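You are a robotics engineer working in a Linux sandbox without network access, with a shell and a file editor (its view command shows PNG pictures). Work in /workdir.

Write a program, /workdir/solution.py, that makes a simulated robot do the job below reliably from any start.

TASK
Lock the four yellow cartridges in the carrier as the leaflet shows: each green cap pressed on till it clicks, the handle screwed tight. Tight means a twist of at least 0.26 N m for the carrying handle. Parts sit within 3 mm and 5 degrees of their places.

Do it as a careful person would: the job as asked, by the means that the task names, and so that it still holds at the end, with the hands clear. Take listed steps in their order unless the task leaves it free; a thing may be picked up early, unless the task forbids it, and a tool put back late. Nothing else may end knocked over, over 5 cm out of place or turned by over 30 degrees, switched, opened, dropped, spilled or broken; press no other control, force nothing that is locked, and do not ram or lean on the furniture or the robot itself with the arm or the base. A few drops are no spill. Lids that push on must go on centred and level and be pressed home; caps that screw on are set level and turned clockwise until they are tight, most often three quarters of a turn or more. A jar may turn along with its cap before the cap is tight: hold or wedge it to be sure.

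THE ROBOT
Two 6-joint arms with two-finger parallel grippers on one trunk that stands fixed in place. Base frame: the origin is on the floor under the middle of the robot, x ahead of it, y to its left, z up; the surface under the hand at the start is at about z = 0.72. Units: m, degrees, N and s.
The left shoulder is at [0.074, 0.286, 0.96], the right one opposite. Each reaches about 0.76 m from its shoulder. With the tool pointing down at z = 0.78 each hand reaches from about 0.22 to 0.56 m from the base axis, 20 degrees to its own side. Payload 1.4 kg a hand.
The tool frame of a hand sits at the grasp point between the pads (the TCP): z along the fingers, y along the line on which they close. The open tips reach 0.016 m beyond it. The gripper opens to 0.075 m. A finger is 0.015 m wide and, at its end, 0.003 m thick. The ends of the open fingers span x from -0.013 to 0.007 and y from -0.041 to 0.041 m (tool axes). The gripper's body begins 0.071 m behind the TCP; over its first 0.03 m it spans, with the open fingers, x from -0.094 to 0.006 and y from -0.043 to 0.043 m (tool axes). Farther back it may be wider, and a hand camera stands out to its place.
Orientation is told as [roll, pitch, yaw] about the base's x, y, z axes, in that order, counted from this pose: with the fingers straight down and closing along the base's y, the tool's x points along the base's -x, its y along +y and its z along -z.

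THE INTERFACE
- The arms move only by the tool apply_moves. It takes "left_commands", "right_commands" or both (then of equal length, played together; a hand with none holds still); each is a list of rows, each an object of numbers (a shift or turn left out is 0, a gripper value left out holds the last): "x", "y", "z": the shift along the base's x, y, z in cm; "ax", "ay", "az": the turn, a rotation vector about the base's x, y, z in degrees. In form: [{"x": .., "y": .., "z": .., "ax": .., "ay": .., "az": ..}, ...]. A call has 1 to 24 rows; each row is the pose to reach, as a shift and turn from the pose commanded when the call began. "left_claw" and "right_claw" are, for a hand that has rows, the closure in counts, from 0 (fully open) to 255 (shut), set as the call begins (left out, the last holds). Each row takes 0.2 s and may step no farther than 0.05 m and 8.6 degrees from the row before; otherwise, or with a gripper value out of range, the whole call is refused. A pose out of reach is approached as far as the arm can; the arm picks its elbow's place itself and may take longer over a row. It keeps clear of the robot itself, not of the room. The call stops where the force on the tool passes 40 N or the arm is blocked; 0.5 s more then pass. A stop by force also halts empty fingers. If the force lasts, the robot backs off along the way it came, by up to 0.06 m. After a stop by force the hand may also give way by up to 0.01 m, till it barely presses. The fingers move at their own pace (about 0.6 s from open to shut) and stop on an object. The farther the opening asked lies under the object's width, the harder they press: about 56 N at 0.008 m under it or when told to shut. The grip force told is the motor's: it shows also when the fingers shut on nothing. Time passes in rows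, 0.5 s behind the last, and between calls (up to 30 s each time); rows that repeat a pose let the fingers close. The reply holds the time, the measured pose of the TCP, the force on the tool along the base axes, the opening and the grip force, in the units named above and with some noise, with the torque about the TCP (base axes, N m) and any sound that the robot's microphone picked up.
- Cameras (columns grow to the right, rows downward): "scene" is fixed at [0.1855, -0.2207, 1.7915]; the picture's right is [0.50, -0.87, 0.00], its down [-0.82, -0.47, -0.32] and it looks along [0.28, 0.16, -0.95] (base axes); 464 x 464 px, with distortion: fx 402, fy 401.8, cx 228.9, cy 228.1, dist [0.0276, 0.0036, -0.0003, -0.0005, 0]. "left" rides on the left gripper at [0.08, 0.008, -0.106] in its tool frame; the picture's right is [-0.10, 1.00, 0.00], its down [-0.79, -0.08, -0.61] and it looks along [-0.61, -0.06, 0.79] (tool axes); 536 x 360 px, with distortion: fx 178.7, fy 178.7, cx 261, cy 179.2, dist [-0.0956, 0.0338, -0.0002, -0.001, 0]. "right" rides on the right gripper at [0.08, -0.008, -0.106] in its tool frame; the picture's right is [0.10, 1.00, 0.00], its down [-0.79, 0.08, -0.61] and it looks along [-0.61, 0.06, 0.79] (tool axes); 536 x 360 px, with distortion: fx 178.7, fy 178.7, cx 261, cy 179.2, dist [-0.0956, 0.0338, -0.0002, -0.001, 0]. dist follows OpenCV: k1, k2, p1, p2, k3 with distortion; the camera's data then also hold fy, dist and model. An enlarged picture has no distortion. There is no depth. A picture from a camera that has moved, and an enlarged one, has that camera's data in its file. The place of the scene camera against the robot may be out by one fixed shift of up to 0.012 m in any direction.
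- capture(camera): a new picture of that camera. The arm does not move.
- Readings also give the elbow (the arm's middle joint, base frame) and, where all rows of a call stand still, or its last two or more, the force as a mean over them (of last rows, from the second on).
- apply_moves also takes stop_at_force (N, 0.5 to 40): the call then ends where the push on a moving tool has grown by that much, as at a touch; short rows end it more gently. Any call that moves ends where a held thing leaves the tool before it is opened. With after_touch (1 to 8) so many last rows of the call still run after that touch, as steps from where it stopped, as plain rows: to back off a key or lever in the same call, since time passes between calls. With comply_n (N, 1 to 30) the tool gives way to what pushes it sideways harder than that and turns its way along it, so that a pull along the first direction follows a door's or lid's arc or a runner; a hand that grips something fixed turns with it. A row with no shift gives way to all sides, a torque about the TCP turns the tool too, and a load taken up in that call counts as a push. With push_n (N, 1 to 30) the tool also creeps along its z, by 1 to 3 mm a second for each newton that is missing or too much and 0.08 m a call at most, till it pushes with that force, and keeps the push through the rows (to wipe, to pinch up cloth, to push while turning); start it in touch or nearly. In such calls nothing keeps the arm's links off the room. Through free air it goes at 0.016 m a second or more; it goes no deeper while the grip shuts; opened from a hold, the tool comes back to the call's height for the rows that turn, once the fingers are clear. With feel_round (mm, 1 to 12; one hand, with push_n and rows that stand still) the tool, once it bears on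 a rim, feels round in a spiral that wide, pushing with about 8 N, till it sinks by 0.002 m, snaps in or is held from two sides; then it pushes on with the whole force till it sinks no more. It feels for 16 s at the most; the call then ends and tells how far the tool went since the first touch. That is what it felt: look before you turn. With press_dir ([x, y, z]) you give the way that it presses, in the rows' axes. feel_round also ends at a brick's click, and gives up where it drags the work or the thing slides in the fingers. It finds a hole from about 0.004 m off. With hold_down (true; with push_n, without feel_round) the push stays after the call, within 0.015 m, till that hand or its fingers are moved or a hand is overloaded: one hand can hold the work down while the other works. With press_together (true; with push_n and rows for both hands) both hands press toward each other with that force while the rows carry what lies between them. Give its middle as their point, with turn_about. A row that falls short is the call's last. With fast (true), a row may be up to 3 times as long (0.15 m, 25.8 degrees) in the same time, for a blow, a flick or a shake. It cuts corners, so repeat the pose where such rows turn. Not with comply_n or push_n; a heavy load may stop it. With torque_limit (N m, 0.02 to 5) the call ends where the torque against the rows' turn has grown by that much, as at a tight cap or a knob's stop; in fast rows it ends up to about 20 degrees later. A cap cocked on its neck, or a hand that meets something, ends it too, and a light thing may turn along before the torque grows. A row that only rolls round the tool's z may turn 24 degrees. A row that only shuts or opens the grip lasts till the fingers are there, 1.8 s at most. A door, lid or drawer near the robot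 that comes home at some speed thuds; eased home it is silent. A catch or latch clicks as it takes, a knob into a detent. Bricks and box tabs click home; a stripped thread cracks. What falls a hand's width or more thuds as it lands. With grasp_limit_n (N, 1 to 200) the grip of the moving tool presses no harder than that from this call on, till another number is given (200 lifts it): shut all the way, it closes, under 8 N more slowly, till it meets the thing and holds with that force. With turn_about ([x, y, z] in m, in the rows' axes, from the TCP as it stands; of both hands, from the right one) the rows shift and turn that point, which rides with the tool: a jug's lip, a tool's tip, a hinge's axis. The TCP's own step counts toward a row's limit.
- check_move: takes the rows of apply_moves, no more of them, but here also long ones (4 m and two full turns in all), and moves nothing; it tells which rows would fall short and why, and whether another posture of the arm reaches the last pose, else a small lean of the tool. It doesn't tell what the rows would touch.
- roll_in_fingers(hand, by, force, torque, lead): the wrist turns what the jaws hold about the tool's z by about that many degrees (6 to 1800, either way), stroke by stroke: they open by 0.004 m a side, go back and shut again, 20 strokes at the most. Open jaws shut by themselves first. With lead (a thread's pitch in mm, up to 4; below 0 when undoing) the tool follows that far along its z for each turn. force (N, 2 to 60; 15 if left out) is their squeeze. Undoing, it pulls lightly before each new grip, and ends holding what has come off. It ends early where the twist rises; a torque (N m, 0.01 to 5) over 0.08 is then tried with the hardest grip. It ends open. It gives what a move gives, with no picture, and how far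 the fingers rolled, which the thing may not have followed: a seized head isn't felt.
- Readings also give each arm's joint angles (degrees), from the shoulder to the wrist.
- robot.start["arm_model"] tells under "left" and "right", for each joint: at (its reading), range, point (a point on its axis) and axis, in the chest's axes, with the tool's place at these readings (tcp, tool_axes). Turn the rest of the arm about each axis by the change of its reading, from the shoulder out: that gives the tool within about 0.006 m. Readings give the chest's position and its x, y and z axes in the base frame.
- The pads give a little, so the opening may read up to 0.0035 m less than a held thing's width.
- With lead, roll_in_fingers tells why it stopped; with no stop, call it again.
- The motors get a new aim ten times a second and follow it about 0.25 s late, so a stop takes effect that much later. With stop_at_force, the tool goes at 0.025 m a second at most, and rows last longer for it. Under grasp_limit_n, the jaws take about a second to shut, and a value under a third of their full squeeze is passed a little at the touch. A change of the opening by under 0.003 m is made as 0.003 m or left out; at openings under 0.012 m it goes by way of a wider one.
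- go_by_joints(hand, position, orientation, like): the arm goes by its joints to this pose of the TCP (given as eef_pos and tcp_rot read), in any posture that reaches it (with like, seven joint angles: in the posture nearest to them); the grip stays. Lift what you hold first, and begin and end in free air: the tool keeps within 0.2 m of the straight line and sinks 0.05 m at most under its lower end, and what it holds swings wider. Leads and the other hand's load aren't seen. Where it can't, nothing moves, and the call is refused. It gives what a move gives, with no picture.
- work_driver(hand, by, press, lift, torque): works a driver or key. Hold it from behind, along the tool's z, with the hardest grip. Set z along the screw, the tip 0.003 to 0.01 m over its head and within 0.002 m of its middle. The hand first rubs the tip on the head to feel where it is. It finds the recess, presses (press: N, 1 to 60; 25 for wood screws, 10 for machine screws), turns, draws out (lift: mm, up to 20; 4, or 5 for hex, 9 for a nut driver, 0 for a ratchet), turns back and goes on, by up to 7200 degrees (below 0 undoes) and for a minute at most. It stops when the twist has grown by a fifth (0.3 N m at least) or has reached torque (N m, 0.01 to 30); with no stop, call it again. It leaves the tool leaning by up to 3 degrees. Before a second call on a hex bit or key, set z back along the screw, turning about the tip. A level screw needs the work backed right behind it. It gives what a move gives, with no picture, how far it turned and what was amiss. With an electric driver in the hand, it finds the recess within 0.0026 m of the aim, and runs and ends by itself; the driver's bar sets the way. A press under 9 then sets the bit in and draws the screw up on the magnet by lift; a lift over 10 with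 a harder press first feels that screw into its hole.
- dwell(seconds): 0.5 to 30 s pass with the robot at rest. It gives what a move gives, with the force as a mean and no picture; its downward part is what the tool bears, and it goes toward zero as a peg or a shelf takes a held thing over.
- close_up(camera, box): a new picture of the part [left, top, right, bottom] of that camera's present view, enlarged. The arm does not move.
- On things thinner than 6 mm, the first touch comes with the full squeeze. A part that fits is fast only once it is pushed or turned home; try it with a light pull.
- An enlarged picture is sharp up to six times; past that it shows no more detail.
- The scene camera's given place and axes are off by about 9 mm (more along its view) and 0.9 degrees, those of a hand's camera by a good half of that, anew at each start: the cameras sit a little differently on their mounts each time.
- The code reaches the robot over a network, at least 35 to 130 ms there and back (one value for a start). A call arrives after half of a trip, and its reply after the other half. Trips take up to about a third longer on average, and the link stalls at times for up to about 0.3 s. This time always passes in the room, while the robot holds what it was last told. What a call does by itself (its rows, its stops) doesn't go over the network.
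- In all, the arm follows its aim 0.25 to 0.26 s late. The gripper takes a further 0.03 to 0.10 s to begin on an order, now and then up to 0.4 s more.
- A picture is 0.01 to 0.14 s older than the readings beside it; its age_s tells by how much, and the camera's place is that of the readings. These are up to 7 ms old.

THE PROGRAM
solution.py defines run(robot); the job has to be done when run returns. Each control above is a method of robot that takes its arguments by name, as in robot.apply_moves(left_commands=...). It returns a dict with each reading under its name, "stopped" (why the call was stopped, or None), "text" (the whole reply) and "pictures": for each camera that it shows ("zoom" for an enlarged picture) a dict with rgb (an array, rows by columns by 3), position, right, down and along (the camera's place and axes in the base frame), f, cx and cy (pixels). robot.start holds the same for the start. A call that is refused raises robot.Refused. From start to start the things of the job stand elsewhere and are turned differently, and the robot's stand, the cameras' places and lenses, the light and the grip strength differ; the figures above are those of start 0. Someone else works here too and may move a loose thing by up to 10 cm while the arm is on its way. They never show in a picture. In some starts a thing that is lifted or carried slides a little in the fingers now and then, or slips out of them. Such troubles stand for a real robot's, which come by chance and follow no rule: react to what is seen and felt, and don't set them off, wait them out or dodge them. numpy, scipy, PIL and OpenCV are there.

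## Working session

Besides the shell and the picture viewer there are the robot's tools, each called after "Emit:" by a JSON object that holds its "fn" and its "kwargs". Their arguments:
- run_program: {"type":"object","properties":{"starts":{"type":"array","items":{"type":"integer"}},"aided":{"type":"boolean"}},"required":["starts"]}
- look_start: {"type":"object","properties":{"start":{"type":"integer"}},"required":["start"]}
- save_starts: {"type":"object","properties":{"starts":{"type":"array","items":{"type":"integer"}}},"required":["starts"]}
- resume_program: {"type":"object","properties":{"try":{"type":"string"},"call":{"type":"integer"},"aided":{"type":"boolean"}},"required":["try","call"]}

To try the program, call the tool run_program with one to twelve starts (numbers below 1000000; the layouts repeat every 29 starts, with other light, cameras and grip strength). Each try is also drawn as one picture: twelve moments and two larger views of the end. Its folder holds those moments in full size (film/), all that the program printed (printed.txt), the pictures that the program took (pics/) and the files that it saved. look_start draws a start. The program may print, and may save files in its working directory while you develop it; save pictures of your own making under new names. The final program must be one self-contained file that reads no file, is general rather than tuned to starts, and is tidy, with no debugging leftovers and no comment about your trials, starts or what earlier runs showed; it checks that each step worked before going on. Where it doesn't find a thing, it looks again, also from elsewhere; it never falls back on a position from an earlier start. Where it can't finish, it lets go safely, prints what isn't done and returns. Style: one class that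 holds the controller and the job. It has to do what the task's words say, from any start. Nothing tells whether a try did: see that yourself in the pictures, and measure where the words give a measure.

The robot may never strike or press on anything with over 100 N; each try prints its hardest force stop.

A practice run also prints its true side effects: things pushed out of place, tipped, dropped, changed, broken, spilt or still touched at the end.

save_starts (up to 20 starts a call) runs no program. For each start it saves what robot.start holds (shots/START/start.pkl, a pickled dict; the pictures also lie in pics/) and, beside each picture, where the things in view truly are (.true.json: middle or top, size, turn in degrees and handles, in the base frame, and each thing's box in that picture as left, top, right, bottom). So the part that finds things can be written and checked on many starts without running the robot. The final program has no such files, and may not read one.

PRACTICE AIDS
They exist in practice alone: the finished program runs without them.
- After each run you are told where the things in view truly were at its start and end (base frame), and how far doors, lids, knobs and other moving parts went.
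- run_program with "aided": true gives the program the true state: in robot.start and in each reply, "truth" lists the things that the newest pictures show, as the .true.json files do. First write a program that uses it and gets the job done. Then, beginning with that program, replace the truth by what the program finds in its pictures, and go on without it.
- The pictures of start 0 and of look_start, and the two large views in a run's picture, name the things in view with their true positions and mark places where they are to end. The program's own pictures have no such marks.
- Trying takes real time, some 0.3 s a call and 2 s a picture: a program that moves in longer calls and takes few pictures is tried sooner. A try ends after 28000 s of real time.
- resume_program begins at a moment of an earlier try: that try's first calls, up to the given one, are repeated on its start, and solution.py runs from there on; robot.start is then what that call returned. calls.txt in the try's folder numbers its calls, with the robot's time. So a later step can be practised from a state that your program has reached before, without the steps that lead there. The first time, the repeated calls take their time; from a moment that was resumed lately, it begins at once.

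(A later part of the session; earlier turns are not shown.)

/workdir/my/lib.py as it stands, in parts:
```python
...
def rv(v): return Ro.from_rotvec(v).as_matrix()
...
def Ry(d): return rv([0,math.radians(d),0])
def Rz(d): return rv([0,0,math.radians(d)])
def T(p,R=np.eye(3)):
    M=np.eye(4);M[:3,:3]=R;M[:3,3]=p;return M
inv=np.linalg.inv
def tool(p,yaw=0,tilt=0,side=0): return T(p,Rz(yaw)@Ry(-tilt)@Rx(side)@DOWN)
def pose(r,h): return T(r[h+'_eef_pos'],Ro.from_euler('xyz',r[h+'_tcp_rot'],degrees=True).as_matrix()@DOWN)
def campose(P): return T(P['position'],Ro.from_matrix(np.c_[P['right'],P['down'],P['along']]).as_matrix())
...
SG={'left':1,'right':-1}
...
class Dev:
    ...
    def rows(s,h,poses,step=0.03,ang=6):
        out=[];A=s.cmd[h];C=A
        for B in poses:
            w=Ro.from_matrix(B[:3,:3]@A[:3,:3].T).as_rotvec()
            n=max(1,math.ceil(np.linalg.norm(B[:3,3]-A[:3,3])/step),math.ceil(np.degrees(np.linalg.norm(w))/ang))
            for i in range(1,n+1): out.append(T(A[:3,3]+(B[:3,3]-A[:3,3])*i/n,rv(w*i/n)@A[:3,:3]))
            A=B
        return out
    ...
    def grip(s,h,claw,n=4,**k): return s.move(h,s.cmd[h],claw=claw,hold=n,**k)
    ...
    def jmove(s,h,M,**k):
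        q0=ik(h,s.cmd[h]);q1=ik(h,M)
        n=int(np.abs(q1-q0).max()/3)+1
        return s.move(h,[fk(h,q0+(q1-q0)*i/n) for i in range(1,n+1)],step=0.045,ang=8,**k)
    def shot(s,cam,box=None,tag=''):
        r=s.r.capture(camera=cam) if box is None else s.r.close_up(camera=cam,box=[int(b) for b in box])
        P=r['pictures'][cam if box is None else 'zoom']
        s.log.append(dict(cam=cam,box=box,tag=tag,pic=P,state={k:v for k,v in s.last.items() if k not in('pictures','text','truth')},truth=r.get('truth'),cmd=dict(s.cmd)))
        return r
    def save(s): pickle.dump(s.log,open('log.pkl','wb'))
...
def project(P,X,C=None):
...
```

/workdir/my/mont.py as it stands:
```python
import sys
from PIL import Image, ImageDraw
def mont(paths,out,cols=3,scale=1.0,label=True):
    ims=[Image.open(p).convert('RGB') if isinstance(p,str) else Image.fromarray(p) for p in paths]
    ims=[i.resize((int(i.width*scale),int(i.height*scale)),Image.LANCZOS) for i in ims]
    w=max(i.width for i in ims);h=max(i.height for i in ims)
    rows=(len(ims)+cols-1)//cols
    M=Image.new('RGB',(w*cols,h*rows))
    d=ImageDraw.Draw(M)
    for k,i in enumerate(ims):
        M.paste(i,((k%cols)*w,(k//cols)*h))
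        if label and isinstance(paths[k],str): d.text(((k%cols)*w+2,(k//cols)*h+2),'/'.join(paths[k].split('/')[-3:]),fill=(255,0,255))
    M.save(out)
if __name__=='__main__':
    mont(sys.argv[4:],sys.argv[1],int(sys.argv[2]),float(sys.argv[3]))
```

View /workdir/my/a.png

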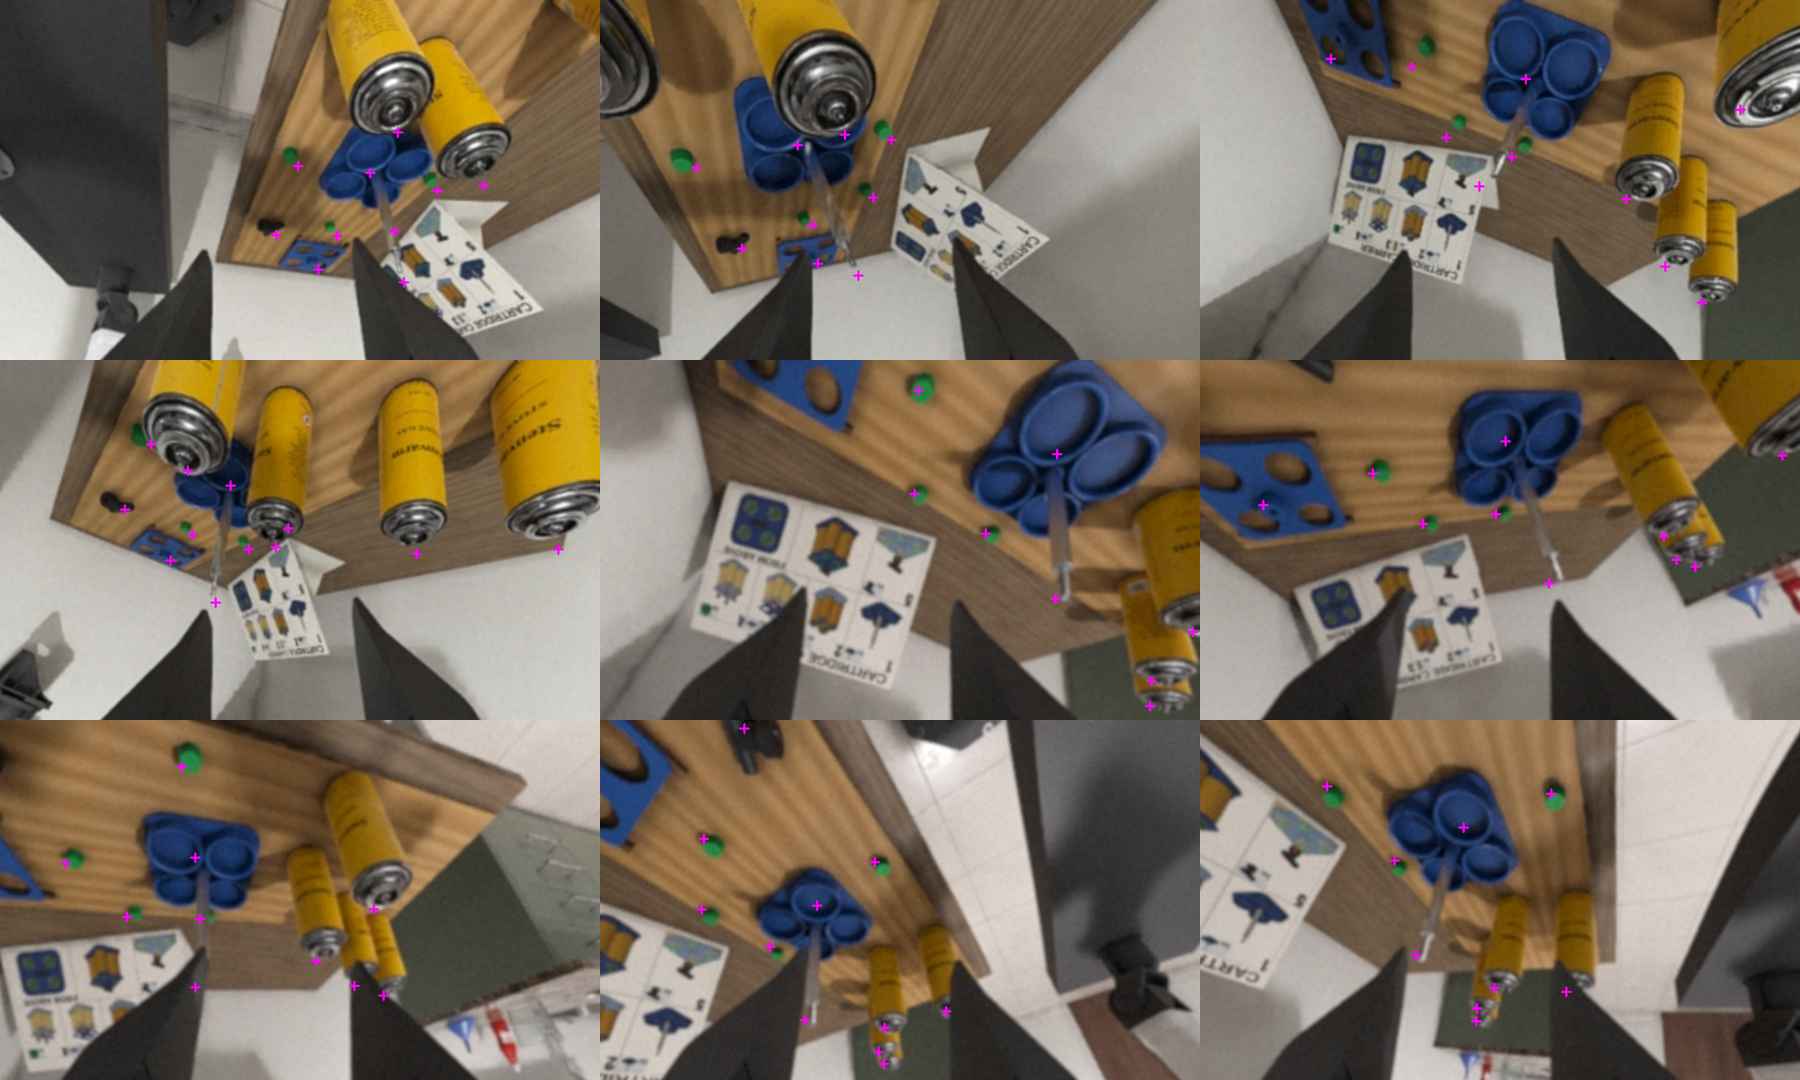

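```bash
cd /workdir; cat > solution.py <<'E'
import sys; sys.path.insert(0,'/workdir/my')
from lib import *
def run(robot):
    D=Dev(robot);S=robot.start['pictures']['scene']
    def zoom(p,size,tag):
        u=project(S,p)[0];w=max(39,S['f']*size/2/np.linalg.norm(np.array(p)-S['position']))
        u=np.clip(u,w,464-w);D.shot('scene',[u[0]-w,u[1]-w,u[0]+w,u[1]+w],tag)
    park={h:tool([0.26,0.33*SG[h],1.08],0,25) for h in SG}
    for h in SG:
        M=D.cmd[h];D.jmove(h,tool(M[:3,3]*[1,1,0]+[0,0,1.06],0,20));D.jmove(h,park[h])
    for o in robot.start['truth']:
        c=np.array(o['centre']);n=o['name']
        if n.startswith('yellow'): zoom(c,0.24,'can');zoom(c+[0,0,0.08],0.08,'cantop');zoom(c-[0,0,0.08],0.08,'canbot')
        elif n=='carrier base': zoom([*c[:2],0.75],0.22,'base');zoom([*c[:2],0.93],0.07,'stud')
        elif n=='yoke plate': zoom(c,0.2,'yoke')
        elif n!='cartridge board': zoom(c,0.07,n)
    if S['position'][2]<1.2:
        p=np.array([0.3,0.42,1.0]);d=p-S['position'];az=math.degrees(math.atan2(d[1],d[0]))
        for yaw in (az+90,az):
            D.jmove('left',tool(p+[0,0,0.03],yaw,0),hold=3)
            for cl in (0,255):
                D.grip('left',cl);zoom(p+[0,0,0.13],0.36,'grip');zoom(p+[0,0,0.06],0.16,'grip')
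                D.shot('left',[180,140,360,260],'fingers')
            D.grip('left',0)
    D.save()
E
```

```text
(no output)
```

Emit:
{"fn": "run_program", "kwargs": {"starts": [9,8,7], "aided": true}}

```text
start 9: the program ran to its end; ended at 38 s after 45 calls; force stops 0; side effects: none; picture: runs/005_start9/film.png
truly, at the start (base frame, m): yellow gas cartridge middle [0.353, 0.374, 0.83], turned 14.0 degrees; yellow gas cartridge middle [0.459, 0.445, 0.83], turned 100.0 degrees; yellow gas cartridge middle [0.5, 0.242, 0.83], turned -143.0 degrees; yellow gas cartridge middle [0.273, 0.087, 0.83], turned 93.0 degrees; yoke plate middle [0.435, -0.315, 0.76], turned -90.0 degrees; carrying handle middle [0.512, 0.152, 0.748], turned 37.0 degrees; green stem cap middle [0.46, -0.097, 0.744], turned 129.0 degrees; green stem cap middle [0.336, -0.193, 0.744], turned -170.0 degrees; green stem cap middle [0.533, 0.079, 0.744], turned -3.0 degrees; green stem cap middle [0.504, -0.169, 0.744], turned -112.0 degrees; carrier base middle [0.405, 0.02, 0.843], turned -90.0 degrees; cartridge board middle [0.385, 0.02, 0.733], turned -90.0 degrees
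truly, at the end (base frame, m): yellow gas cartridge middle [0.353, 0.374, 0.83], turned 14.0 degrees; yellow gas cartridge middle [0.459, 0.445, 0.83], turned 100.0 degrees; yellow gas cartridge middle [0.5, 0.242, 0.83], turned -143.0 degrees; yellow gas cartridge middle [0.273, 0.087, 0.83], turned 93.0 degrees; yoke plate middle [0.435, -0.315, 0.76], turned -90.0 degrees; carrying handle middle [0.512, 0.152, 0.748], turned 37.0 degrees; green stem cap middle [0.46, -0.097, 0.744], turned 129.0 degrees; green stem cap middle [0.336, -0.193, 0.744], turned -170.0 degrees; green stem cap middle [0.533, 0.079, 0.744], turned -3.0 degrees; green stem cap middle [0.504, -0.169, 0.744], turned -112.0 degrees

start 8: the program ran to its end; ended at 10 s after 25 calls; force stops 0; side effects: none; picture: runs/005_start8/film.png
truly, at the start (base frame, m): yellow gas cartridge middle [0.39, 0.202, 0.83], turned 152.0 degrees; yellow gas cartridge middle [0.467, 0.336, 0.83], turned 179.0 degrees; yellow gas cartridge middle [0.207, 0.139, 0.83], turned 110.0 degrees; yellow gas cartridge middle [0.289, 0.365, 0.83], turned 122.0 degrees; yoke plate middle [0.385, -0.315, 0.76], turned -90.0 degrees; carrying handle middle [0.476, -0.166, 0.748], turned 178.0 degrees; green stem cap middle [0.27, -0.16, 0.744], turned 38.0 degrees; green stem cap middle [0.355, -0.205, 0.744], turned 145.0 degrees; green stem cap middle [0.396, -0.094, 0.744], turned -126.0 degrees; green stem cap middle [0.179, -0.263, 0.744], turned -92.0 degrees; carrier base middle [0.355, 0.02, 0.843], turned -90.0 degrees; cartridge board middle [0.335, 0.02, 0.733], turned -90.0 degrees; carrier leaflet middle [0.68, -0.171, 0.853], turned -81.0 degrees
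truly, at the end (base frame, m): yellow gas cartridge middle [0.39, 0.202, 0.83], turned 152.0 degrees; yellow gas cartridge middle [0.467, 0.336, 0.83], turned 179.0 degrees; yellow gas cartridge middle [0.207, 0.139, 0.83], turned 110.0 degrees; yellow gas cartridge middle [0.289, 0.365, 0.83], turned 122.0 degrees; yoke plate middle [0.385, -0.315, 0.76], turned -90.0 degrees; carrying handle middle [0.476, -0.166, 0.748], turned 178.0 degrees; green stem cap middle [0.27, -0.16, 0.744], turned 38.0 degrees; green stem cap middle [0.355, -0.205, 0.744], turned 145.0 degrees; green stem cap middle [0.396, -0.094, 0.744], turned -126.0 degrees; green stem cap middle [0.179, -0.263, 0.744], turned -92.0 degrees

start 7: the program ran to its end; ended at 14 s after 24 calls; force stops 0; side effects: none; picture: runs/005_start7/film.png
truly, at the start (base frame, m): yellow gas cartridge middle [0.514, 0.243, 0.83], turned 177.0 degrees; yellow gas cartridge middle [0.341, 0.273, 0.83], turned 8.0 degrees; yellow gas cartridge middle [0.469, 0.35, 0.83], turned -122.0 degrees; yellow gas cartridge middle [0.313, 0.054, 0.83], turned -16.0 degrees; yoke plate middle [0.485, -0.365, 0.76], turned -90.0 degrees; carrying handle middle [0.322, -0.185, 0.748], turned 170.0 degrees; green stem cap middle [0.309, -0.104, 0.744], turned 107.0 degrees; green stem cap middle [0.289, -0.25, 0.744], turned -54.0 degrees; green stem cap middle [0.509, -0.228, 0.744], turned 155.0 degrees; green stem cap middle [0.568, -0.182, 0.744], turned 51.0 degrees; carrier base middle [0.455, -0.03, 0.843], turned -90.0 degrees; cartridge board middle [0.435, -0.03, 0.733], turned -90.0 degrees
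truly, at the end (base frame, m): yellow gas cartridge middle [0.514, 0.243, 0.83], turned 177.0 degrees; yellow gas cartridge middle [0.341, 0.273, 0.83], turned 8.0 degrees; yellow gas cartridge middle [0.469, 0.35, 0.83], turned -122.0 degrees; yellow gas cartridge middle [0.313, 0.054, 0.83], turned -16.0 degrees; yoke plate middle [0.485, -0.365, 0.76], turned -90.0 degrees; carrying handle middle [0.322, -0.185, 0.748], turned 170.0 degrees; green stem cap middle [0.309, -0.104, 0.744], turned 107.0 degrees; green stem cap middle [0.289, -0.25, 0.744], turned -54.0 degrees; green stem cap middle [0.509, -0.228, 0.744], turned 155.0 degrees; green stem cap middle [0.568, -0.182, 0.744], turned 51.0 degrees
```

```bash
cd /workdir/my; cat > ortho.py <<'E'
from lib import *
import cv2
def ortho(P,origin,ex,ey,xr,yr,res,grid=0.01,C=None):
    """resample picture on plane through origin with axes ex (right), ey (up); draw mm grid"""
    xs=np.arange(xr[0],xr[1],res);ys=np.arange(yr[1],yr[0],-res)
    X,Y=np.meshgrid(xs,ys)
    W=np.array(origin)+X.reshape(-1,1)*np.array(ex)+Y.reshape(-1,1)*np.array(ey)
    u=project(P,W,C).astype(np.float32)
    im=cv2.remap(P['rgb'],u[:,0].reshape(X.shape),u[:,1].reshape(X.shape),cv2.INTER_CUBIC)
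    ov=im.copy()
    for g in np.arange(math.ceil(xr[0]/grid),xr[1]/grid):
        x=int(round((g*grid-xr[0])/res));cv2.line(ov,(x,0),(x,im.shape[0]),(255,0,255) if g==0 else (0,255,255),1)
    for g in np.arange(math.ceil(yr[0]/grid),yr[1]/grid):
        y=int(round((yr[1]-g*grid)/res));cv2.line(ov,(0,y),(im.shape[1],y),(255,0,255) if g==0 else (0,255,255),1)
    im=cv2.addWeighted(im,0.7,ov,0.3,0)
    for g in np.arange(math.ceil(xr[0]/grid),xr[1]/grid): cv2.putText(im,str(int(round(g*grid*1000))),(int((g*grid-xr[0])/res)+1,10),0,0.35,(255,0,0))
    for g in np.arange(math.ceil(yr[0]/grid),yr[1]/grid): cv2.putText(im,str(int(round(g*grid*1000))),(0,int((yr[1]-g*grid)/res)-1),0,0.35,(255,0,0))
    return im
E
python3 - <<'E'
from ortho import *
from mont import mont
L=pickle.load(open('../runs/005_start9/log.pkl','rb'))
G=[l for l in L if l['tag']=='grip']
ims=[]
for i in (0,4,6):
    l=G[i];M=pose(l['state'],'left');ax=0 if i<4 else 1
    ims.append(ortho(l['pic'],M[:3,3],M[:3,ax],-M[:3,2],(-0.13,0.13),(-0.04,0.28),0.0004,0.02))
mont(ims,'a.png',3,1)
ims=[]
for i in (3,5,7):
    l=G[i];M=pose(l['state'],'left');ax=0 if i<4 else 1
    ims.append(ortho(l['pic'],M[:3,3],M[:3,ax],-M[:3,2],(-0.08,0.07),(-0.03,0.11),0.00024,0.01))
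mont(ims,'b.png',3,1)
E
```

```text
(no output)
```

View /workdir/my/a.png

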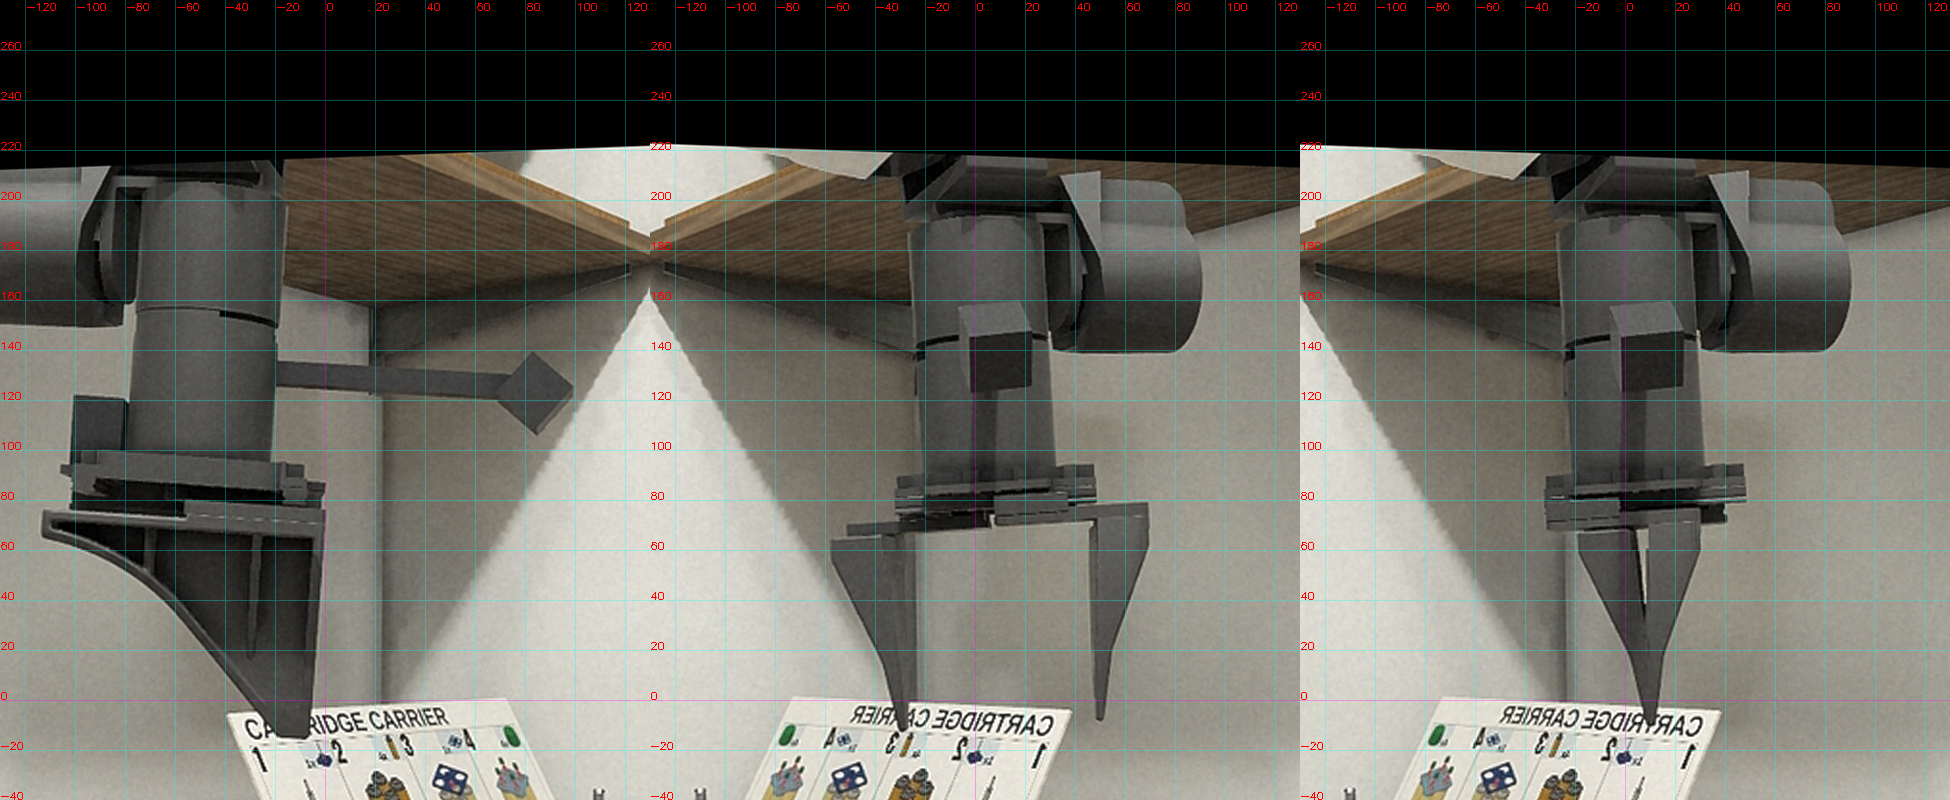

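View /workdir/my/b.png

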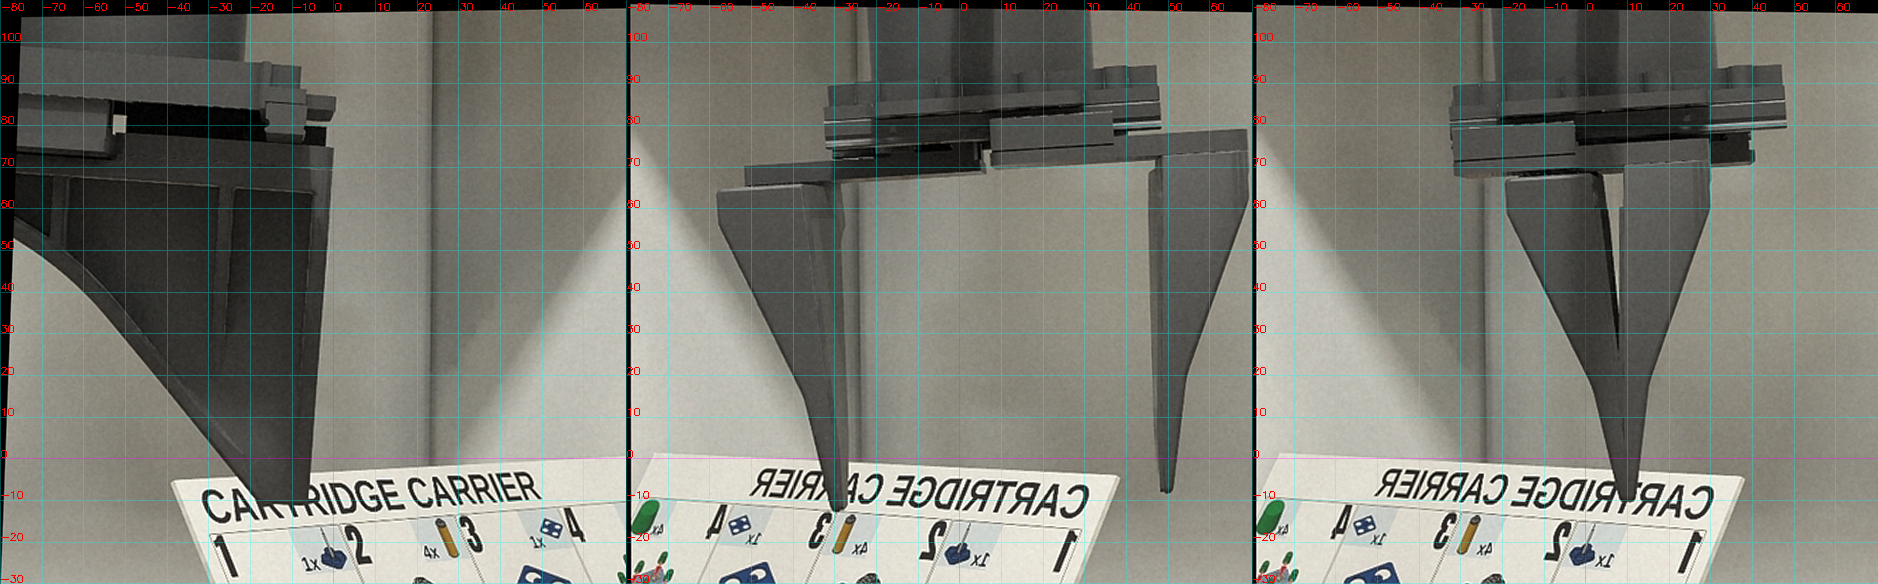

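```bash
cd /workdir/my; python3 - <<'E'
from ortho import *
from mont import mont
def side(l,c,xr,yr,res,grid):
    P=l['pic'];d=np.array(c)-P['position'];ex=np.cross(d,[0,0,1]);ex/=np.linalg.norm(ex)
    return ortho(P,c,ex,[0,0,1],xr,yr,res,grid)
L=pickle.load(open('../runs/005_start9/log.pkl','rb'))
print([l['tag'] for l in L])
ims=[side(L[1],[0.353,0.374,0.735],(-0.05,0.05),(0.14,0.22),0.00016,0.01),side(L[2],[0.353,0.374,0.735],(-0.05,0.05),(-0.03,0.05),0.00016,0.01)]
st=[l for l in L if l['tag']=='stud'][0]
ims.append(side(st,[0.405,0.02,0.735],(-0.05,0.05),(0.15,0.23),0.00016,0.01))
L=pickle.load(open('../runs/005_start8/log.pkl','rb'))
g=lambda t:[l for l in L if l['tag']==t][0]
ims.append(ortho(g('base')['pic'],[0.355,0.02,0.757],[0,-1,0],[1,0,0],(-0.11,0.11),(-0.09,0.09),0.00036,0.01))
ims.append(ortho(g('yoke')['pic'],[0.385,-0.315,0.751],[0,-1,0],[1,0,0],(-0.11,0.11),(-0.09,0.09),0.00036,0.01))
ims.append(ortho(g('carrying handle')['pic'],[0.476,-0.166,0.748],[0,-1,0],[1,0,0],(-0.05,0.05),(-0.04,0.04),0.00016,0.01))
mont(ims,'a.png',3,1)
E
```

```text
['can', 'cantop', 'canbot', 'can', 'cantop', 'canbot', 'can', 'cantop', 'canbot', 'can', 'cantop', 'canbot', 'yoke', 'carrying handle', 'green stem cap', 'green stem cap', 'green stem cap', 'green stem cap', 'base', 'stud', 'grip', 'grip', 'fingers', 'grip', 'grip', 'fingers', 'grip', 'grip', 'fingers', 'grip', 'grip', 'fingers']
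```

View /workdir/my/a.png

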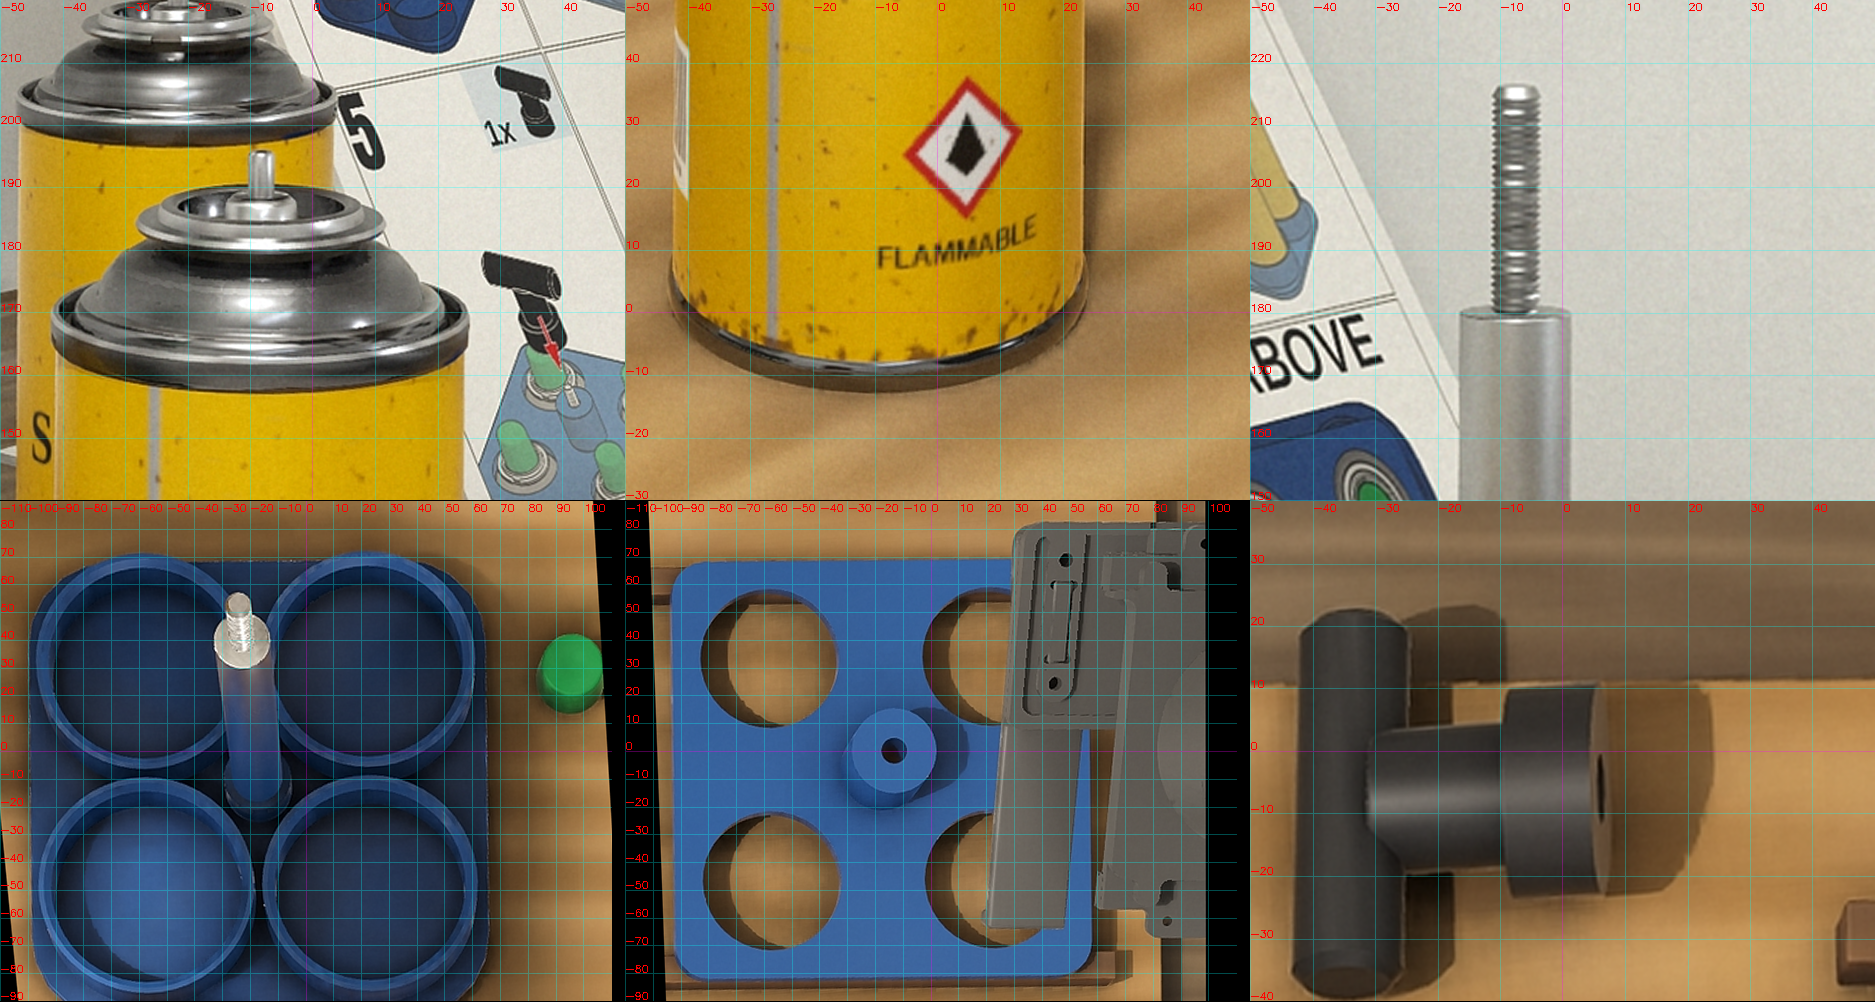

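```bash
cd /workdir/my; cat > vis.py <<'E'
from lib import *
import cv2
from types import SimpleNamespace as NS
OTHER,BLUE,GREEN,YELLOW,BLACK,STEEL=range(6)
def lathe(profile,mats,M=np.eye(4),faint=()):
    p=np.array(profile,float)/1000
    return NS(kind='lathe',p=p,mat=np.broadcast_to(mats,len(p)-1),M=M,faint=faint)
def plate(half,corner,z0,z1,hole=0):
    return NS(kind='plate',half=half/1000,corner=corner/1000,z0=z0/1000,z1=z1/1000,hole=hole/1000,M=np.eye(4))
def shapes(d):
    P=[(a*d['pitch']/1000,b*d['pitch']/1000) for a in(1,-1) for b in(1,-1)]
    S={}
    S['cap']=[lathe([(0,-9),(d['cap_r0'],-9),(d['cap_r0'],d['cap_z1']),(d['cap_r1'],d['cap_h']),(0,d['cap_h'])],GREEN,faint=(2,))]
    S['can']=[lathe([(0,0),(33,0),(33,d['can_z0']),(d['can_r'],d['can_z0']),(d['can_r'],d['can_z1']),(d['seam_r'],d['can_z1']),(d['seam_r'],d['seam_z']),(29,167),(24,174),(16,178),(d['flange_r'],d['flange_z']),(16.5,182),(5.5,182),(5.5,184),(2,184),(2,191),(0,191)],[STEEL]*3+[YELLOW]+[STEEL]*12)]
    S['base']=[plate(d['base_half'],d['base_c'],0,d['base_t'])]+[lathe([(d['p_ro'],d['base_t']),(d['p_ro'],d['p_h']),(d['p_rc'],d['p_h']),(d['p_ri'],d['p_hc']),(d['p_ri'],d['base_t'])],BLUE,T([*p,0]),faint=(2,)) for p in P]+[lathe([(9,d['base_t']),(9,d['rod_h']),(3.8,d['rod_h']),(3.8,216),(0,216)],STEEL)]
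    S['yoke']=[plate(75,d['y_c'],0,d['y_t'],d['y_hole']),lathe([(d['boss_r'],d['y_t']),(d['boss_r'],26),(d['bore'],26),(d['bore'],0)],BLUE)]
    S['handle']=[lathe([(0,0),(16,0),(16,d['h_col']),(d['h_stem'],d['h_col']),(d['h_stem'],d['h_z']),(0,d['h_z'])],BLACK),lathe([(0,-29),(d['h_end'],-29),(d['h_r'],-d['h_l']),(d['h_r'],d['h_l']),(d['h_end'],29),(0,29)],BLACK,T([0,0,d['h_z']/1000],Ry(90)))]
    return S
DIM=dict(pitch=40,cap_r0=12.5,cap_z1=-8,cap_r1=11,cap_h=9,can_z0=3.5,can_r=32.6,can_z1=163,seam_r=33.2,seam_z=167,flange_r=19.5,flange_z=180,base_half=83,base_c=30,base_t=5,p_ro=38.5,p_h=22,p_rc=36.5,p_ri=34.5,p_hc=19,rod_h=180,y_c=12,y_t=4,y_hole=24.5,boss_r=15,bore=4.5,h_col=14,h_stem=11,h_z=40.5,h_end=6.5,h_r=8.5,h_l=27)
HOLES=np.array([[1,1],[1,-1],[-1,1],[-1,-1]])*0.04
def app(M,X): return X@M[:3,:3].T+M[:3,3]
def hit(s,o,d):
    """nearest hit of rays o+t d with solid s (own frame)"""
    with np.errstate(all='ignore'):
        if s.kind=='plate':
            best=np.full(len(d),np.inf)
            for z in (s.z0,s.z1):
                t=(z-o[2])/d[:,2];q=np.abs(o[:2]+t[:,None]*d[:,:2])
                okk=(np.linalg.norm(np.maximum(q-(s.half-s.corner),0),axis=1)<s.corner)&(np.linalg.norm(q-0.04,axis=1)>=s.hole)&(t>0)
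                best=np.where(okk&(t<best),t,best)
            return best,np.full(len(d),BLUE)
        r0,z0,r1,z1=s.p[:-1,0],s.p[:-1,1],s.p[1:,0],s.p[1:,1]
        flat=np.abs(z1-z0)<1e-9;k=np.where(flat,0,(r1-r0)/np.where(flat,1,z1-z0))
        dz=d[:,2:];g=r0+k*(o[2]-z0)
        dd=(d[:,:2]**2).sum(1)[:,None];od=(d[:,:2]@o[:2])[:,None];oo=o[:2]@o[:2]
        a=dd-(k*dz)**2;b=od-g*k*dz;root=np.sqrt(b*b-a*(oo-g*g))
        best=np.full(a.shape,np.inf)
        for t in((-b-root)/a,(-b+root)/a):
            z=o[2]+t*dz
            best=np.where(((z-z0)*(z-z1)<=0)&(t>0)&(t<best),t,best)
        t=(z0-o[2])/dz;r=np.sqrt(oo+2*t*od+t*t*dd)
        best=np.where(flat,np.where(((r-r0)*(r-r1)<=0)&(t>0),t,np.inf),best)
        i=best.argmin(1)
        return best[np.arange(len(d)),i],s.mat[i]
def cast(world,eye,d):
    depth=np.full(len(d),np.inf);mat=np.zeros(len(d),int)
    for M,solids in world:
        for s in solids:
            I=inv(M@s.M);t,m=hit(s,app(I,eye),d@I[:3,:3].T)
            mat=np.where(t<depth,m,mat);depth=np.minimum(t,depth)
    return depth,mat
def contours(s,eye,step):
    """points, tangents, outward direction, inner and outer material (outer -1: an outline)"""
    out=[]
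    def add(X,t,o,mi,mo,keep=None):
        n=len(X);rows=np.c_[X,np.broadcast_to(t,(n,3)),np.broadcast_to(o,(n,3)),np.broadcast_to(mi,n),np.broadcast_to(mo,n)]
        out.append(rows if keep is None else rows[keep])
    def ring(r):
        a=(np.arange(n:=int(np.clip(2*np.pi*r/step,16,120)))+0.5)*2*np.pi/n
        return np.c_[np.cos(a),np.sin(a),0*a]
    Z=np.array([0,0,1.])
    if s.kind=='plate':
        c=s.half-s.corner;line=np.linspace(-c,c,int(2*c/step)+2)
        e=ring(s.corner);XY=[e*s.corner+np.sign(e)*c];N=[e]
        for k in range(4):
            R=Rz(90*k);XY.append(np.c_[line*0+s.half,line,line*0]@R.T);N.append(np.tile(R[:,0],(len(line),1)))
        if s.hole:
            e=ring(s.hole)
            for h in HOLES: XY.append(e*s.hole+[*h,0]);N.append(-e)
        X=np.vstack(XY);N=np.vstack(N);front=((eye-X)*N).sum(1)>0
        X[:,2]=np.where(front==(eye[2]>s.z1),s.z0,s.z1)
        add(X,np.cross(Z,N),N+np.where(X[:,2:]>s.z0,1,-1)*Z,BLUE,-1)
        return out[0]
    p=s.p;g=np.diff(p,axis=0);g/=np.linalg.norm(g,axis=1)[:,None];nr=np.c_[g[:,1],-g[:,0]]
    for i in range(1,len(p)-1):
        e=ring(p[i,0]);X=e*p[i,0]+Z*p[i,1];v=eye-X
        n0,n1=e*nr[i-1,0]+Z*nr[i-1,1],e*nr[i,0]+Z*nr[i,1]
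        f0,f1=(v*n0).sum(1)>0,(v*n1).sum(1)>0
        convex=g[i-1,0]*g[i,1]-g[i-1,1]*g[i,0]>0
        t=np.cross(Z,e)
        if convex: add(X,t,n0+n1,np.where(f0,s.mat[i-1],s.mat[i]),-1,f0!=f1)
        if s.mat[i-1]!=s.mat[i]:
            add(X,t,e*g[i-1,0]+Z*g[i-1,1],s.mat[i-1],s.mat[i],f0&(f1|(not convex)))
            add(X,t,-e*g[i,0]-Z*g[i,1],s.mat[i],s.mat[i-1],f1&~f0&(not convex))
        elif convex and i not in s.faint: add(X,t,n0,s.mat[i],s.mat[i],f0&f1)
    rho=math.hypot(eye[0],eye[1]);phi=math.atan2(eye[1],eye[0])
    for i in range(len(p)-1):
        if nr[i,0]<0.2: continue
        c=(nr[i]@p[i]-nr[i,1]*eye[2])/(nr[i,0]*rho+1e-12)
        n=int(np.linalg.norm(p[i+1]-p[i])/step+0.5)
        if abs(c)>=1 or n<1: continue
        q=p[i]+(p[i+1]-p[i])*((np.arange(n)+0.5)/n)[:,None]
        for a in(phi+math.acos(c),phi-math.acos(c)):
            e=np.array([math.cos(a),math.sin(a),0])
            add(q[:,:1]*e+q[:,1:]*Z,e*g[i,0]+Z*g[i,1],e*nr[i,0]+Z*nr[i,1],s.mat[i],-1)
    return np.vstack(out)
def likeness(rgb):
    rgb=np.asarray(rgb,np.float32);R,G,B=rgb[...,0],rgb[...,1],rgb[...,2];s=R+G+B+12
    ramp=lambda v,a,b:np.clip((v-a)/(b-a),0,1)
    blue=ramp((B-R)/s,0.04,0.14)*ramp((B-G)/s,0,0.04)
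    green=ramp((G-np.maximum(R,B))/s,0.04,0.14)
    yellow=ramp((np.minimum(G,R)-B)/s,0.22,0.31)*ramp((R-G)/s,-0.02,0.03)
    black=ramp(np.abs(R-B)/s,0.14,0.07)*ramp(s,380,280)*(1-green)
    steel=(1-yellow)*(1-blue)*(1-green)*ramp(np.abs(R-B)/s,0.16,0.08)
    return np.stack([0*s,blue,green,yellow,black,steel],-1)
def proj(P,Y):
    z=np.maximum(Y[:,2],1e-3);x=Y[:,0]/z;y=Y[:,1]/z
    if P.get('dist') is not None:
        k1,k2,p1,p2,k3=P['dist'];r2=x*x+y*y;g=1+k1*r2+k2*r2*r2+k3*r2**3
        x,y=x*g+2*p1*x*y+p2*(r2+2*x*x),y*g+p1*(r2+2*y*y)+2*p2*x*y
    return np.c_[P['cx']+P['f']*x,P['cy']+P.get('fy',P['f'])*y]
def samples(P,C,M,solids,world,px=7,use=None):
    """visible contour samples of one thing: X in its frame, image place, normal, inner/outer material"""
    eye=C[:3,3];rows=[]
    step=px*max(np.linalg.norm(M[:3,3]-eye),0.08)/P['f']
    for s in solids:
        c=contours(s,app(inv(M@s.M),eye),step)
        rows.append(np.c_[app(s.M,c[:,:3]),c[:,3:6]@s.M[:3,:3].T,c[:,6:9]@s.M[:3,:3].T,c[:,9:]])
    c=np.vstack(rows);A=inv(C)@M;Y=app(A,c[:,:3]);u=proj(P,Y);H,W=P['rgb'].shape[:2]
    k=(Y[:,2]>0.02)&(u[:,0]>4)&(u[:,0]<W-5)&(u[:,1]>4)&(u[:,1]<H-5)&(np.hypot(Y[:,0],Y[:,1])<2.2*Y[:,2])
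    k&=~((c[:,9]==STEEL)&(c[:,10]==STEEL))
    c,Y,u=c[k],Y[k],u[k]
    t=proj(P,Y+1e-4*c[:,3:6]@A[:3,:3].T)-u;o=proj(P,Y+1e-4*c[:,6:9]@A[:3,:3].T)-u
    n=np.c_[t[:,1],-t[:,0]];n/=np.linalg.norm(n,axis=1)[:,None]+1e-12;n*=np.where((n*o).sum(1)<0,-1,1)[:,None]
    mi,mo=c[:,9].astype(int),c[:,10].astype(int)
    side=np.c_[n,0*n[:,0]]*Y[:,2:]/P['f']*1.5
    rays=np.vstack([Y+side,Y-side])@C[:3,:3].T
    depth,mat=cast(world,eye,rays);N=len(Y);tol=0.006/np.linalg.norm(Y,axis=1)
    k=(depth[:N]>1-tol)&(depth[N:]>1-tol)&(mat[N:]==mi)
    mo=mat[:N]
    k&=~((mi==STEEL)&(mo==STEEL))&~((mi==BLACK)&(mo==BLACK))
    return NS(X=c[k,:3],u=u[k],n=n[k],mi=mi[k],mo=mo[k])
def search(P,S,reach):
    """offset of best edge along each normal and its strength"""
    if 'img' not in P: P['img']=cv2.GaussianBlur(P['rgb'].astype(np.float32),(0,0),0.8)
    if not len(S.u): return np.zeros(0),np.zeros(0)
    m=int(reach)+4;s=np.arange(-m,m+1,dtype=np.float32);tn=np.c_[-S.n[:,1],S.n[:,0]]
    prof=0
    for a in(-1.5,0,1.5):
        q=((S.u+a*tn)[:,None]+s[None,:,None]*S.n[:,None]).astype(np.float32)
        prof=prof+cv2.remap(P['img'],q[...,0],q[...,1],cv2.INTER_LINEAR,borderMode=cv2.BORDER_REPLICATE)/3
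    g=np.linalg.norm(prof[:,2:]-prof[:,:-2],axis=2)[:,2:-2]
    like=np.take_along_axis(likeness(prof),S.mi[:,None,None],2)[...,0]
    a,b=like[:,:-6],like[:,6:]
    gate=np.where((S.mi==S.mo)[:,None],a*b,np.clip(a-b,0,1))
    lum=prof.sum(2)[:,3:-3]/3+20
    peak=np.zeros_like(g,bool);peak[:,1:-1]=(g[:,1:-1]>=g[:,2:])&(g[:,1:-1]>g[:,:-2])
    s=s[3:-3];strength=np.minimum(g/lum/0.12,1)*gate*peak
    i=(strength*(0.3+0.7*np.minimum(g/lum/0.5,1))*np.exp(-0.5*(s/(0.7*reach))**2)).argmax(1).clip(1,len(s)-2);k=np.arange(len(i))
    l,c,r=g[k,i-1],g[k,i],g[k,i+1]
    return s[i]+np.clip(0.5*(l-r)/(l-2*c+r-1e-9),-0.5,0.5),strength[k,i]
def twist(x): return T(x[3:6],rv(x[:3]))
def draw(P,Ss,scale=2):
    im=cv2.resize(P['rgb'],None,fx=scale,fy=scale,interpolation=cv2.INTER_CUBIC)
    for S in Ss:
        for j,u in enumerate(S.u):
            w=getattr(S,'w',None)
            cv2.circle(im,tuple(np.round((u*scale+(scale-1)/2)*16).astype(int)),18,(255,0,0) if w is not None and w[j]<0.2 else (255,255,255),-1,cv2.LINE_AA,4)
    return im
def truth_world(truth,SH):
    W=[]
    for o in truth:
        c=np.array(o['centre'],float);n=o['name']
        if n.startswith('yellow') and o['tilt']==0: W.append(('can',T([*c[:2],0.735])))
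        if n.startswith('green') and o['tilt']==0: W.append(('cap',T(c)))
        if n=='carrier base': W.append(('base',T([*c[:2],0.735])))
        if n=='yoke plate': W.append(('yoke',T([*c[:2],0.747])))
    return W
def fit_cam(Ps,C,W,SH,reaches=(14,10,7,5,3,3),sig=(0.06,0.01)):
    x=np.zeros(6);world=[(M,SH[k]) for k,M in W]
    for reach in reaches:
        C1=C@twist(x);obs=[]
        for P in Ps:
            if P['f']>200 and reach>7: continue
            for k,M in W:
                S=samples(P,C1,M,SH[k],world);S.d,S.w=search(P,S,reach);S.w[S.mi==STEEL]=0
                if reach>5: S.w[S.mi==S.mo]=0
                obs.append((P,M,S))
        def res(x):
            I=inv(C@twist(x));return np.concatenate([((proj(P,app(I@M,S.X))-S.u)*S.n).sum(1)-S.d for P,M,S in obs])
        w0=np.concatenate([S.w for _,_,S in obs]);pr=1/np.repeat(sig,3)**2
        for it in range(4):
            r=res(x);J=np.array([(res(x+1e-5*e)-r)/1e-5 for e in np.eye(6)]).T
            w=w0/(1+(r/(reach/4))**2)**2
            H=J.T@(J*w[:,None])+np.diag(pr)
            x=x-np.linalg.solve(H,J.T@(w*r)+pr*x)
    return C@twist(x),obs,np.sqrt((w*r*r).sum()/w.sum()),w.sum()/len(w),H
E
python3 - <<'E'
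from vis import *
from mont import mont
import time
SH=shapes(DIM)
L=pickle.load(open('../runs/004_start5/log.pkl','rb'))
W=truth_world(L[0]['truth'],SH);print(len(W))
ims=[]
for i in [1,21,57]:
    t=time.time();Ps=[L[i]['pic'],L[i+1]['pic']];C0=campose(Ps[0])
    C,obs,rms,fr,H=fit_cam(Ps,C0,W,SH,(20,14,10,7,7,5,3,3))
    print(i,rms,fr,time.time()-t,(C-C0)[:3,3]*1000,np.degrees(Ro.from_matrix(C[:3,:3]@C0[:3,:3].T).as_rotvec()))
    for P in Ps: ims.append(draw(P,[S for Q,_,S in obs if Q is P]))
mont(ims[2:],'a.png',2,0.9)
E
```

```text
9
1 0.34800269733507994 0.3337336730958906 0.3344428539276123 [-4.1368 -6.2368 -2.5219] [-0.8988 -2.5499  0.9117]
21 0.40642883157417853 0.0957814547659477 0.32582831382751465 [-13.2715 -19.3436 -10.6418] [ 0.9073 -4.7873 -0.7386]
57 0.3511586733003771 0.38580134910266073 0.3176267147064209 [7.5884 2.5801 0.3416] [-0.5748  0.5195 -1.2012]
```

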